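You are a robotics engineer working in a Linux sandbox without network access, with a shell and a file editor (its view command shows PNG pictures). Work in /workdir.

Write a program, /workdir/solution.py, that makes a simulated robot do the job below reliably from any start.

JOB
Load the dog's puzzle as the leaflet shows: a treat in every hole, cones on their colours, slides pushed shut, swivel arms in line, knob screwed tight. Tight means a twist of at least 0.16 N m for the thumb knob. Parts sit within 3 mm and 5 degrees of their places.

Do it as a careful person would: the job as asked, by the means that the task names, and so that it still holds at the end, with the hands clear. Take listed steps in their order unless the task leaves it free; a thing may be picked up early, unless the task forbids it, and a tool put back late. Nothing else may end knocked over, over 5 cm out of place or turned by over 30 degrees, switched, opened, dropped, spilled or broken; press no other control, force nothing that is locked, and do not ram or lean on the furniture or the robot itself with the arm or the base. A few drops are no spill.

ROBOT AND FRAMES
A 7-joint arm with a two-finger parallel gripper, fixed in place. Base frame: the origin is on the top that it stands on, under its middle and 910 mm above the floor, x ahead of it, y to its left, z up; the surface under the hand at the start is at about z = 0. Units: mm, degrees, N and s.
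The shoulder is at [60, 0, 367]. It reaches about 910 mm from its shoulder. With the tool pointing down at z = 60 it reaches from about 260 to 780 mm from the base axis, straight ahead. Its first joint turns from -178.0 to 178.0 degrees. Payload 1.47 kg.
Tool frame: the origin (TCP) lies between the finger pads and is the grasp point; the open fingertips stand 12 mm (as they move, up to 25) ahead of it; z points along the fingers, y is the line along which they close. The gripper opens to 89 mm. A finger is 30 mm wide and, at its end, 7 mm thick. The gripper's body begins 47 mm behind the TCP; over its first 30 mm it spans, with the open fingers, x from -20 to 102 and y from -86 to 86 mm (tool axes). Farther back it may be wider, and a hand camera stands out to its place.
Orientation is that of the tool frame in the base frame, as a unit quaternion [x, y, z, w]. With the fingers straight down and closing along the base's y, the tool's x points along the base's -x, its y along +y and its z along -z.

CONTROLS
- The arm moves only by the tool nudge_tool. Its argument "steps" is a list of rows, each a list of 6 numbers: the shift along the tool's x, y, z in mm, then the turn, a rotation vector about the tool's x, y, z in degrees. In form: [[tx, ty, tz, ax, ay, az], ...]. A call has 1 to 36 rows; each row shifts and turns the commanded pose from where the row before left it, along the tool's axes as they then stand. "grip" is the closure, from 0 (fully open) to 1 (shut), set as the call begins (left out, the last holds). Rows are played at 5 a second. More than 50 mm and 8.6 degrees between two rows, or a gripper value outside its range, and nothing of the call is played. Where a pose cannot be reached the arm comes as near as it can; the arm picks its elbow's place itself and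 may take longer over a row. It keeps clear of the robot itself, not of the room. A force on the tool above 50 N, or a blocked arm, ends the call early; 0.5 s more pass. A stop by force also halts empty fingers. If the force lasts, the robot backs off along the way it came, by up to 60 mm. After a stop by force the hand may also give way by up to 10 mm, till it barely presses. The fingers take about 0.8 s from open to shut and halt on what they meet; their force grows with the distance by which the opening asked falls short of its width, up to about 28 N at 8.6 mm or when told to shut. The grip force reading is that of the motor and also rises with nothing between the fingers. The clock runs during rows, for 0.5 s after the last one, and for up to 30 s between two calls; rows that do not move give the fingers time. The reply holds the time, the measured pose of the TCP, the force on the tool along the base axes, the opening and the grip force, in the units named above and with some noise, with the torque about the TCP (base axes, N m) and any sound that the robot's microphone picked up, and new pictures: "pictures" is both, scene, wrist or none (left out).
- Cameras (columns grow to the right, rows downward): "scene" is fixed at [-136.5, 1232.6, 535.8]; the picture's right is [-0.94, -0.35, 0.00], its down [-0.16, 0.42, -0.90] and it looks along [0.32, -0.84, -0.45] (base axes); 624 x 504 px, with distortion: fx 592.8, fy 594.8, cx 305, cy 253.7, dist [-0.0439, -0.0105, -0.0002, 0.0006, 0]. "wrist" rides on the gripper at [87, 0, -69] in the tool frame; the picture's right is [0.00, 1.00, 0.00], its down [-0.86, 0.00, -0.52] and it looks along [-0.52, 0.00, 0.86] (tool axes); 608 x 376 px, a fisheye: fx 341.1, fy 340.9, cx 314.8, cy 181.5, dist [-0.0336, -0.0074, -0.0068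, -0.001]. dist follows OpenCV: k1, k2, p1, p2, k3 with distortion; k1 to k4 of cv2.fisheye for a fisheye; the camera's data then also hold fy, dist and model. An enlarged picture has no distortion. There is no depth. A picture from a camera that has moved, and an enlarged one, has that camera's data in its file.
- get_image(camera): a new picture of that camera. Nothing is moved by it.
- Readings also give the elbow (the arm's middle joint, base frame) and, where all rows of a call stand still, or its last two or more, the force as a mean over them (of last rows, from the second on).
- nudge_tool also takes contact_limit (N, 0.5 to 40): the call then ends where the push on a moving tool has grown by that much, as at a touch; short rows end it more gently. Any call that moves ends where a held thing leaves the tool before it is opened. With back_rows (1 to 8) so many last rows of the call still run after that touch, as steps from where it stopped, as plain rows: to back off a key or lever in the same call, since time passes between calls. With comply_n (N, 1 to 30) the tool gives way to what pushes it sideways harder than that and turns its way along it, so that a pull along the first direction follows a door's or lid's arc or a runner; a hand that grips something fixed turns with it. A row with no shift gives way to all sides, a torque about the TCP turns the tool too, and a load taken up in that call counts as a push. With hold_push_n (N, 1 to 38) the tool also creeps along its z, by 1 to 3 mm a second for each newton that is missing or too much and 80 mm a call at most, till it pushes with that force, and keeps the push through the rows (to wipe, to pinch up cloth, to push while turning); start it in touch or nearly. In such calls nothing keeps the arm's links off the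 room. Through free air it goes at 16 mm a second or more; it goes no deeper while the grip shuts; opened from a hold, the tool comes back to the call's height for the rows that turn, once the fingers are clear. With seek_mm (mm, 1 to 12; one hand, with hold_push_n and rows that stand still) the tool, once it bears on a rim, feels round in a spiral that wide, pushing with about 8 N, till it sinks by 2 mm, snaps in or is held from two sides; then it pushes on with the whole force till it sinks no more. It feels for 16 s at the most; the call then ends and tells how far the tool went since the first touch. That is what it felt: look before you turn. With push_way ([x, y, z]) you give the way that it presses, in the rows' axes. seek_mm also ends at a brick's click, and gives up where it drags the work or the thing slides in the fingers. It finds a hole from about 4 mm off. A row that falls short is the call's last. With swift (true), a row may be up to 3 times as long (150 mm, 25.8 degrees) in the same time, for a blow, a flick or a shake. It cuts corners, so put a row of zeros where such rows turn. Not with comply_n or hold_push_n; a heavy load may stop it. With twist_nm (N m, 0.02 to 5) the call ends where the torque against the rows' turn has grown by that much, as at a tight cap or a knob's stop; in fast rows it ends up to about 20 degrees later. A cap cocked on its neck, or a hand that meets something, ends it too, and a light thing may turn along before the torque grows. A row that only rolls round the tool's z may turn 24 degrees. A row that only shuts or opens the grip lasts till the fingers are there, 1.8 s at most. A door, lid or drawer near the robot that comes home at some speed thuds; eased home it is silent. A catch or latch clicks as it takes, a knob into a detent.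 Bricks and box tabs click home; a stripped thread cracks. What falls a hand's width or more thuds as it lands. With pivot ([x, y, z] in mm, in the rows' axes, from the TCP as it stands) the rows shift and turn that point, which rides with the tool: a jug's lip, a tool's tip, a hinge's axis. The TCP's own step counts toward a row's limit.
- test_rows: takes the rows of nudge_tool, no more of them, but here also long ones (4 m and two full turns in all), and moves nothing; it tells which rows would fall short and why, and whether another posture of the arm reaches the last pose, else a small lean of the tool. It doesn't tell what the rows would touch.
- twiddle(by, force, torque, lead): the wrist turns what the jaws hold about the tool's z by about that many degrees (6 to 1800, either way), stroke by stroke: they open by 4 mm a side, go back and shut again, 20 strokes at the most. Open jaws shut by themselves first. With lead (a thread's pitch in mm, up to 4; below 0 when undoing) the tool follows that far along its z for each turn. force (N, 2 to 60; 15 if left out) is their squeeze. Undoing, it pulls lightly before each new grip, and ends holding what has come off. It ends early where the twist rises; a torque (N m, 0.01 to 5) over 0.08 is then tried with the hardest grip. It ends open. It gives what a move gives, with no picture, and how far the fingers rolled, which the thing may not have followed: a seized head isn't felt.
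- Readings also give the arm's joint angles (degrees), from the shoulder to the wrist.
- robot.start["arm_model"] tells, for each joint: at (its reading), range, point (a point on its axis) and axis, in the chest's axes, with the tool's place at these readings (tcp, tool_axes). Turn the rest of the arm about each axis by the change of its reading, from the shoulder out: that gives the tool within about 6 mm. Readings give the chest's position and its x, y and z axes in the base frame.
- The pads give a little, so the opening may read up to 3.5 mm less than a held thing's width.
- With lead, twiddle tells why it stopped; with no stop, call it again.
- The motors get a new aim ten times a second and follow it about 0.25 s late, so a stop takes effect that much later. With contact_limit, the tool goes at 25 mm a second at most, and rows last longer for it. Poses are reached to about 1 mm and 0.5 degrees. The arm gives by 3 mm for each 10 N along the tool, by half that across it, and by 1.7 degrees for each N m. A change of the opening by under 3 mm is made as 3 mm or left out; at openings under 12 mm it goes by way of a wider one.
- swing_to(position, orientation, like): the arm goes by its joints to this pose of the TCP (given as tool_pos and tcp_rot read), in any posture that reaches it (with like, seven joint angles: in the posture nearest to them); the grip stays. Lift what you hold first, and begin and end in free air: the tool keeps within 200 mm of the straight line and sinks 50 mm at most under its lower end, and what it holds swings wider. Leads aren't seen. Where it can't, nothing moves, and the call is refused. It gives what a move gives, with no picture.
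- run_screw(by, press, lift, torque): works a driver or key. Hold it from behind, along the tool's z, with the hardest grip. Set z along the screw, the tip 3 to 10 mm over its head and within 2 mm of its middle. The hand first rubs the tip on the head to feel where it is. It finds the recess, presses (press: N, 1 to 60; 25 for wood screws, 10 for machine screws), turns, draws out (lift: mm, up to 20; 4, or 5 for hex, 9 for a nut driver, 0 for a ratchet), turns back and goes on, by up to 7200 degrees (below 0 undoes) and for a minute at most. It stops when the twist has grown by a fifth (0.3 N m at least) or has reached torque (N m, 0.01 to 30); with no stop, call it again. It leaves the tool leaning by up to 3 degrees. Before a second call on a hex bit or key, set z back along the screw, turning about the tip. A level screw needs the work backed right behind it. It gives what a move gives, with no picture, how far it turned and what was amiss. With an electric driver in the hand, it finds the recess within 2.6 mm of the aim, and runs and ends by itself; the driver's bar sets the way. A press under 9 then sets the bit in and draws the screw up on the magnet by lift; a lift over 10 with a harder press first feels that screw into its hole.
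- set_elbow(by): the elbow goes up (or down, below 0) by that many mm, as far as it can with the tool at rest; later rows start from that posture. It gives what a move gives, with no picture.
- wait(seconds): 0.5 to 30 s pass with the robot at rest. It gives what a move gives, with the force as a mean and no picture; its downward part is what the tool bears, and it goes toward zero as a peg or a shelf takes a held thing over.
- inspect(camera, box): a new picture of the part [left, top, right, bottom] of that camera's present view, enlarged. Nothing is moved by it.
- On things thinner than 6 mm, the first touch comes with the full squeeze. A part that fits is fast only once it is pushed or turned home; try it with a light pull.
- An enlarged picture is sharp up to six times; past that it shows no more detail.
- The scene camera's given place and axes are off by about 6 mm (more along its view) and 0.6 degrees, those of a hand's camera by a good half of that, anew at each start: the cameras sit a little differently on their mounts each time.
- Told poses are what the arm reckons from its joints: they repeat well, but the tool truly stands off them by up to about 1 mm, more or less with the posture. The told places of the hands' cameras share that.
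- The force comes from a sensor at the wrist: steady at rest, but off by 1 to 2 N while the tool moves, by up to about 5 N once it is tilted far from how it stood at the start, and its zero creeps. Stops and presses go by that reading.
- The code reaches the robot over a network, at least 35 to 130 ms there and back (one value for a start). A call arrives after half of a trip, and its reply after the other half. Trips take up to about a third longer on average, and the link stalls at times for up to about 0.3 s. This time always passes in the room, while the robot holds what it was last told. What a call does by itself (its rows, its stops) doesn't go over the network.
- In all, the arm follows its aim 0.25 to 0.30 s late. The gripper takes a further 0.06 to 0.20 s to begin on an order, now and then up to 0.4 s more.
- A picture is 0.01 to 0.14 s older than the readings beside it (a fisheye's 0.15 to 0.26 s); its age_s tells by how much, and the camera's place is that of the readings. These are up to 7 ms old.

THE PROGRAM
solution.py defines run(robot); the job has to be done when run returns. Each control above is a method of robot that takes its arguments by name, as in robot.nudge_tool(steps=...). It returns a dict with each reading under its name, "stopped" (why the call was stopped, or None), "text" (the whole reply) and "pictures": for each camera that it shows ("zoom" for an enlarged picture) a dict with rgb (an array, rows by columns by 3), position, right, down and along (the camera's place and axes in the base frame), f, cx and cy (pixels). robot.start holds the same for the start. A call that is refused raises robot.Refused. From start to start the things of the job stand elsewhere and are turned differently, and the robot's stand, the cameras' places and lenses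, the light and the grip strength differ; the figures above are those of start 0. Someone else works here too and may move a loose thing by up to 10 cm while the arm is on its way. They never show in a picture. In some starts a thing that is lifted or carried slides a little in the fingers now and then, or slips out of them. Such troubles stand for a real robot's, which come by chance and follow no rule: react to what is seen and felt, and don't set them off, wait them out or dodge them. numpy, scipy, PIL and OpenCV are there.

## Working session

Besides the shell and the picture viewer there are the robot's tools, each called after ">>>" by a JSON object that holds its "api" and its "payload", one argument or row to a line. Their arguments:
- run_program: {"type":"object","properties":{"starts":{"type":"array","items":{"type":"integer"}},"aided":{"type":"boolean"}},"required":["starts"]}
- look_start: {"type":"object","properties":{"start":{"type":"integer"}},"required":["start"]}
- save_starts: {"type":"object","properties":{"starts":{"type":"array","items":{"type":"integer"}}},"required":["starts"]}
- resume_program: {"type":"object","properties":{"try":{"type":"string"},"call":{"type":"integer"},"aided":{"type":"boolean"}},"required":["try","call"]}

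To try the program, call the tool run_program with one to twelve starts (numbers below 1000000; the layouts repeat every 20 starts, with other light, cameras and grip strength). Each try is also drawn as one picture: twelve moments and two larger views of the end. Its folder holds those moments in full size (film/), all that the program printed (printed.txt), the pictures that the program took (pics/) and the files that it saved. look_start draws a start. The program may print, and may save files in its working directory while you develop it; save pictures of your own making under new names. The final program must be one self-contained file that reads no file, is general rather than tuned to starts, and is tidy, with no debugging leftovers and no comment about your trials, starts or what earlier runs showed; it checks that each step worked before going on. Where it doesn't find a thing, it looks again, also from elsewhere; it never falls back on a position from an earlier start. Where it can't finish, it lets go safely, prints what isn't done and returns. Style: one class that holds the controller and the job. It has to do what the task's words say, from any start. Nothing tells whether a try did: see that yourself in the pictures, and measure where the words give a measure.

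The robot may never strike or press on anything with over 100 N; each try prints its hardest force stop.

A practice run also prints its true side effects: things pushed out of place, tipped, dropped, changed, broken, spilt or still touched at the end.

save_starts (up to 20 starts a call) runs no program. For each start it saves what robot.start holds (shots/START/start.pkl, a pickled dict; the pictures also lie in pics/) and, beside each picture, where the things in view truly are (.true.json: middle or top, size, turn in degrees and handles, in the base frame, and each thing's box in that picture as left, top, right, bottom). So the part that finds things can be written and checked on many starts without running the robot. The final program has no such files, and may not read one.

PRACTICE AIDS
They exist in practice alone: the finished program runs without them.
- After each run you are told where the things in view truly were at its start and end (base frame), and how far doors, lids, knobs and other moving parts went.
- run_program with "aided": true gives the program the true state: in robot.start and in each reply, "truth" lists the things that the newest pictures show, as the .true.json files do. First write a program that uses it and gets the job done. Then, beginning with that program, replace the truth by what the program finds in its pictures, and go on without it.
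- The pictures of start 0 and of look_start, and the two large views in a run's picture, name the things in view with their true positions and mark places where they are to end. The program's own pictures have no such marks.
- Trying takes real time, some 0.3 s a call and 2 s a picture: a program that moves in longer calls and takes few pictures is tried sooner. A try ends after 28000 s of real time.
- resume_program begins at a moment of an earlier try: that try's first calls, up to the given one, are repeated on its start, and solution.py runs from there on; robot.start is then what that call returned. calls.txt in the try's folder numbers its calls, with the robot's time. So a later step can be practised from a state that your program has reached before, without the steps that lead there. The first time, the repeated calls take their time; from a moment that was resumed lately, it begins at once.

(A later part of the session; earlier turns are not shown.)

View /workdir/pics/a.png

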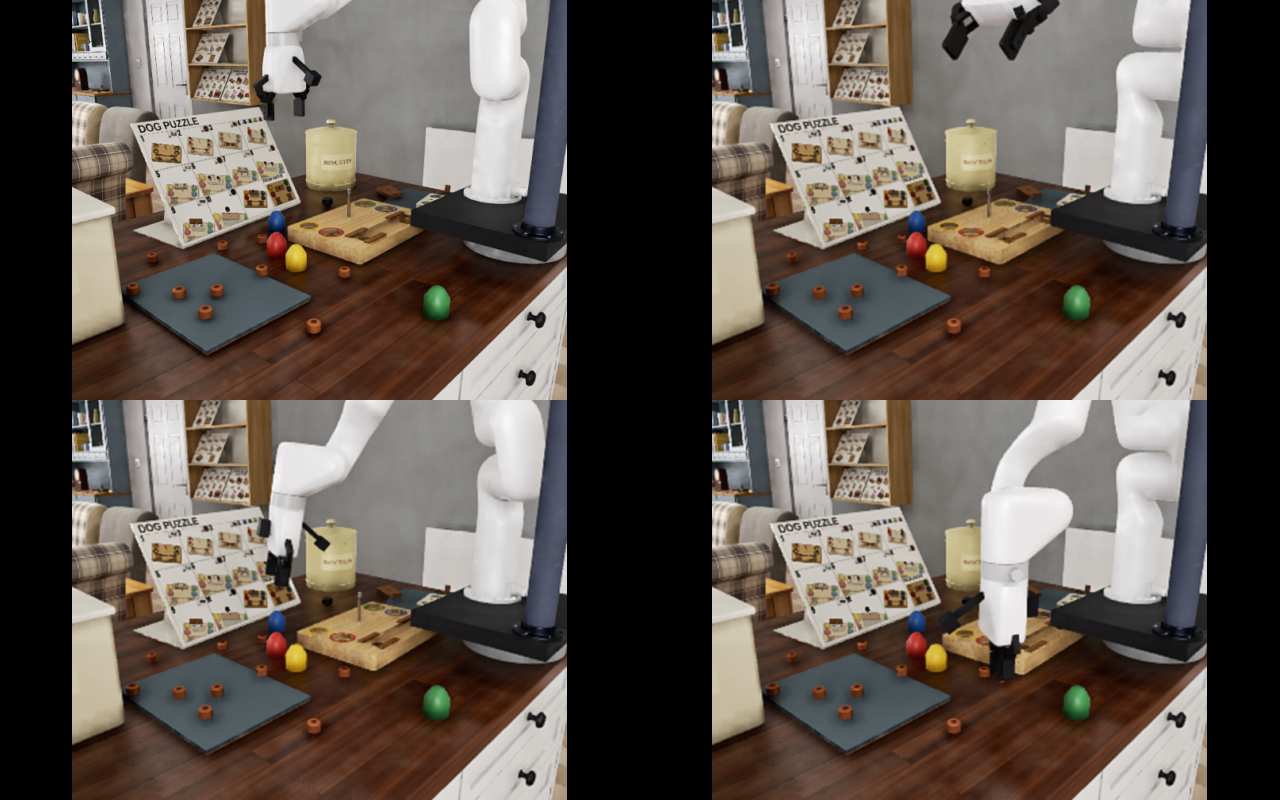

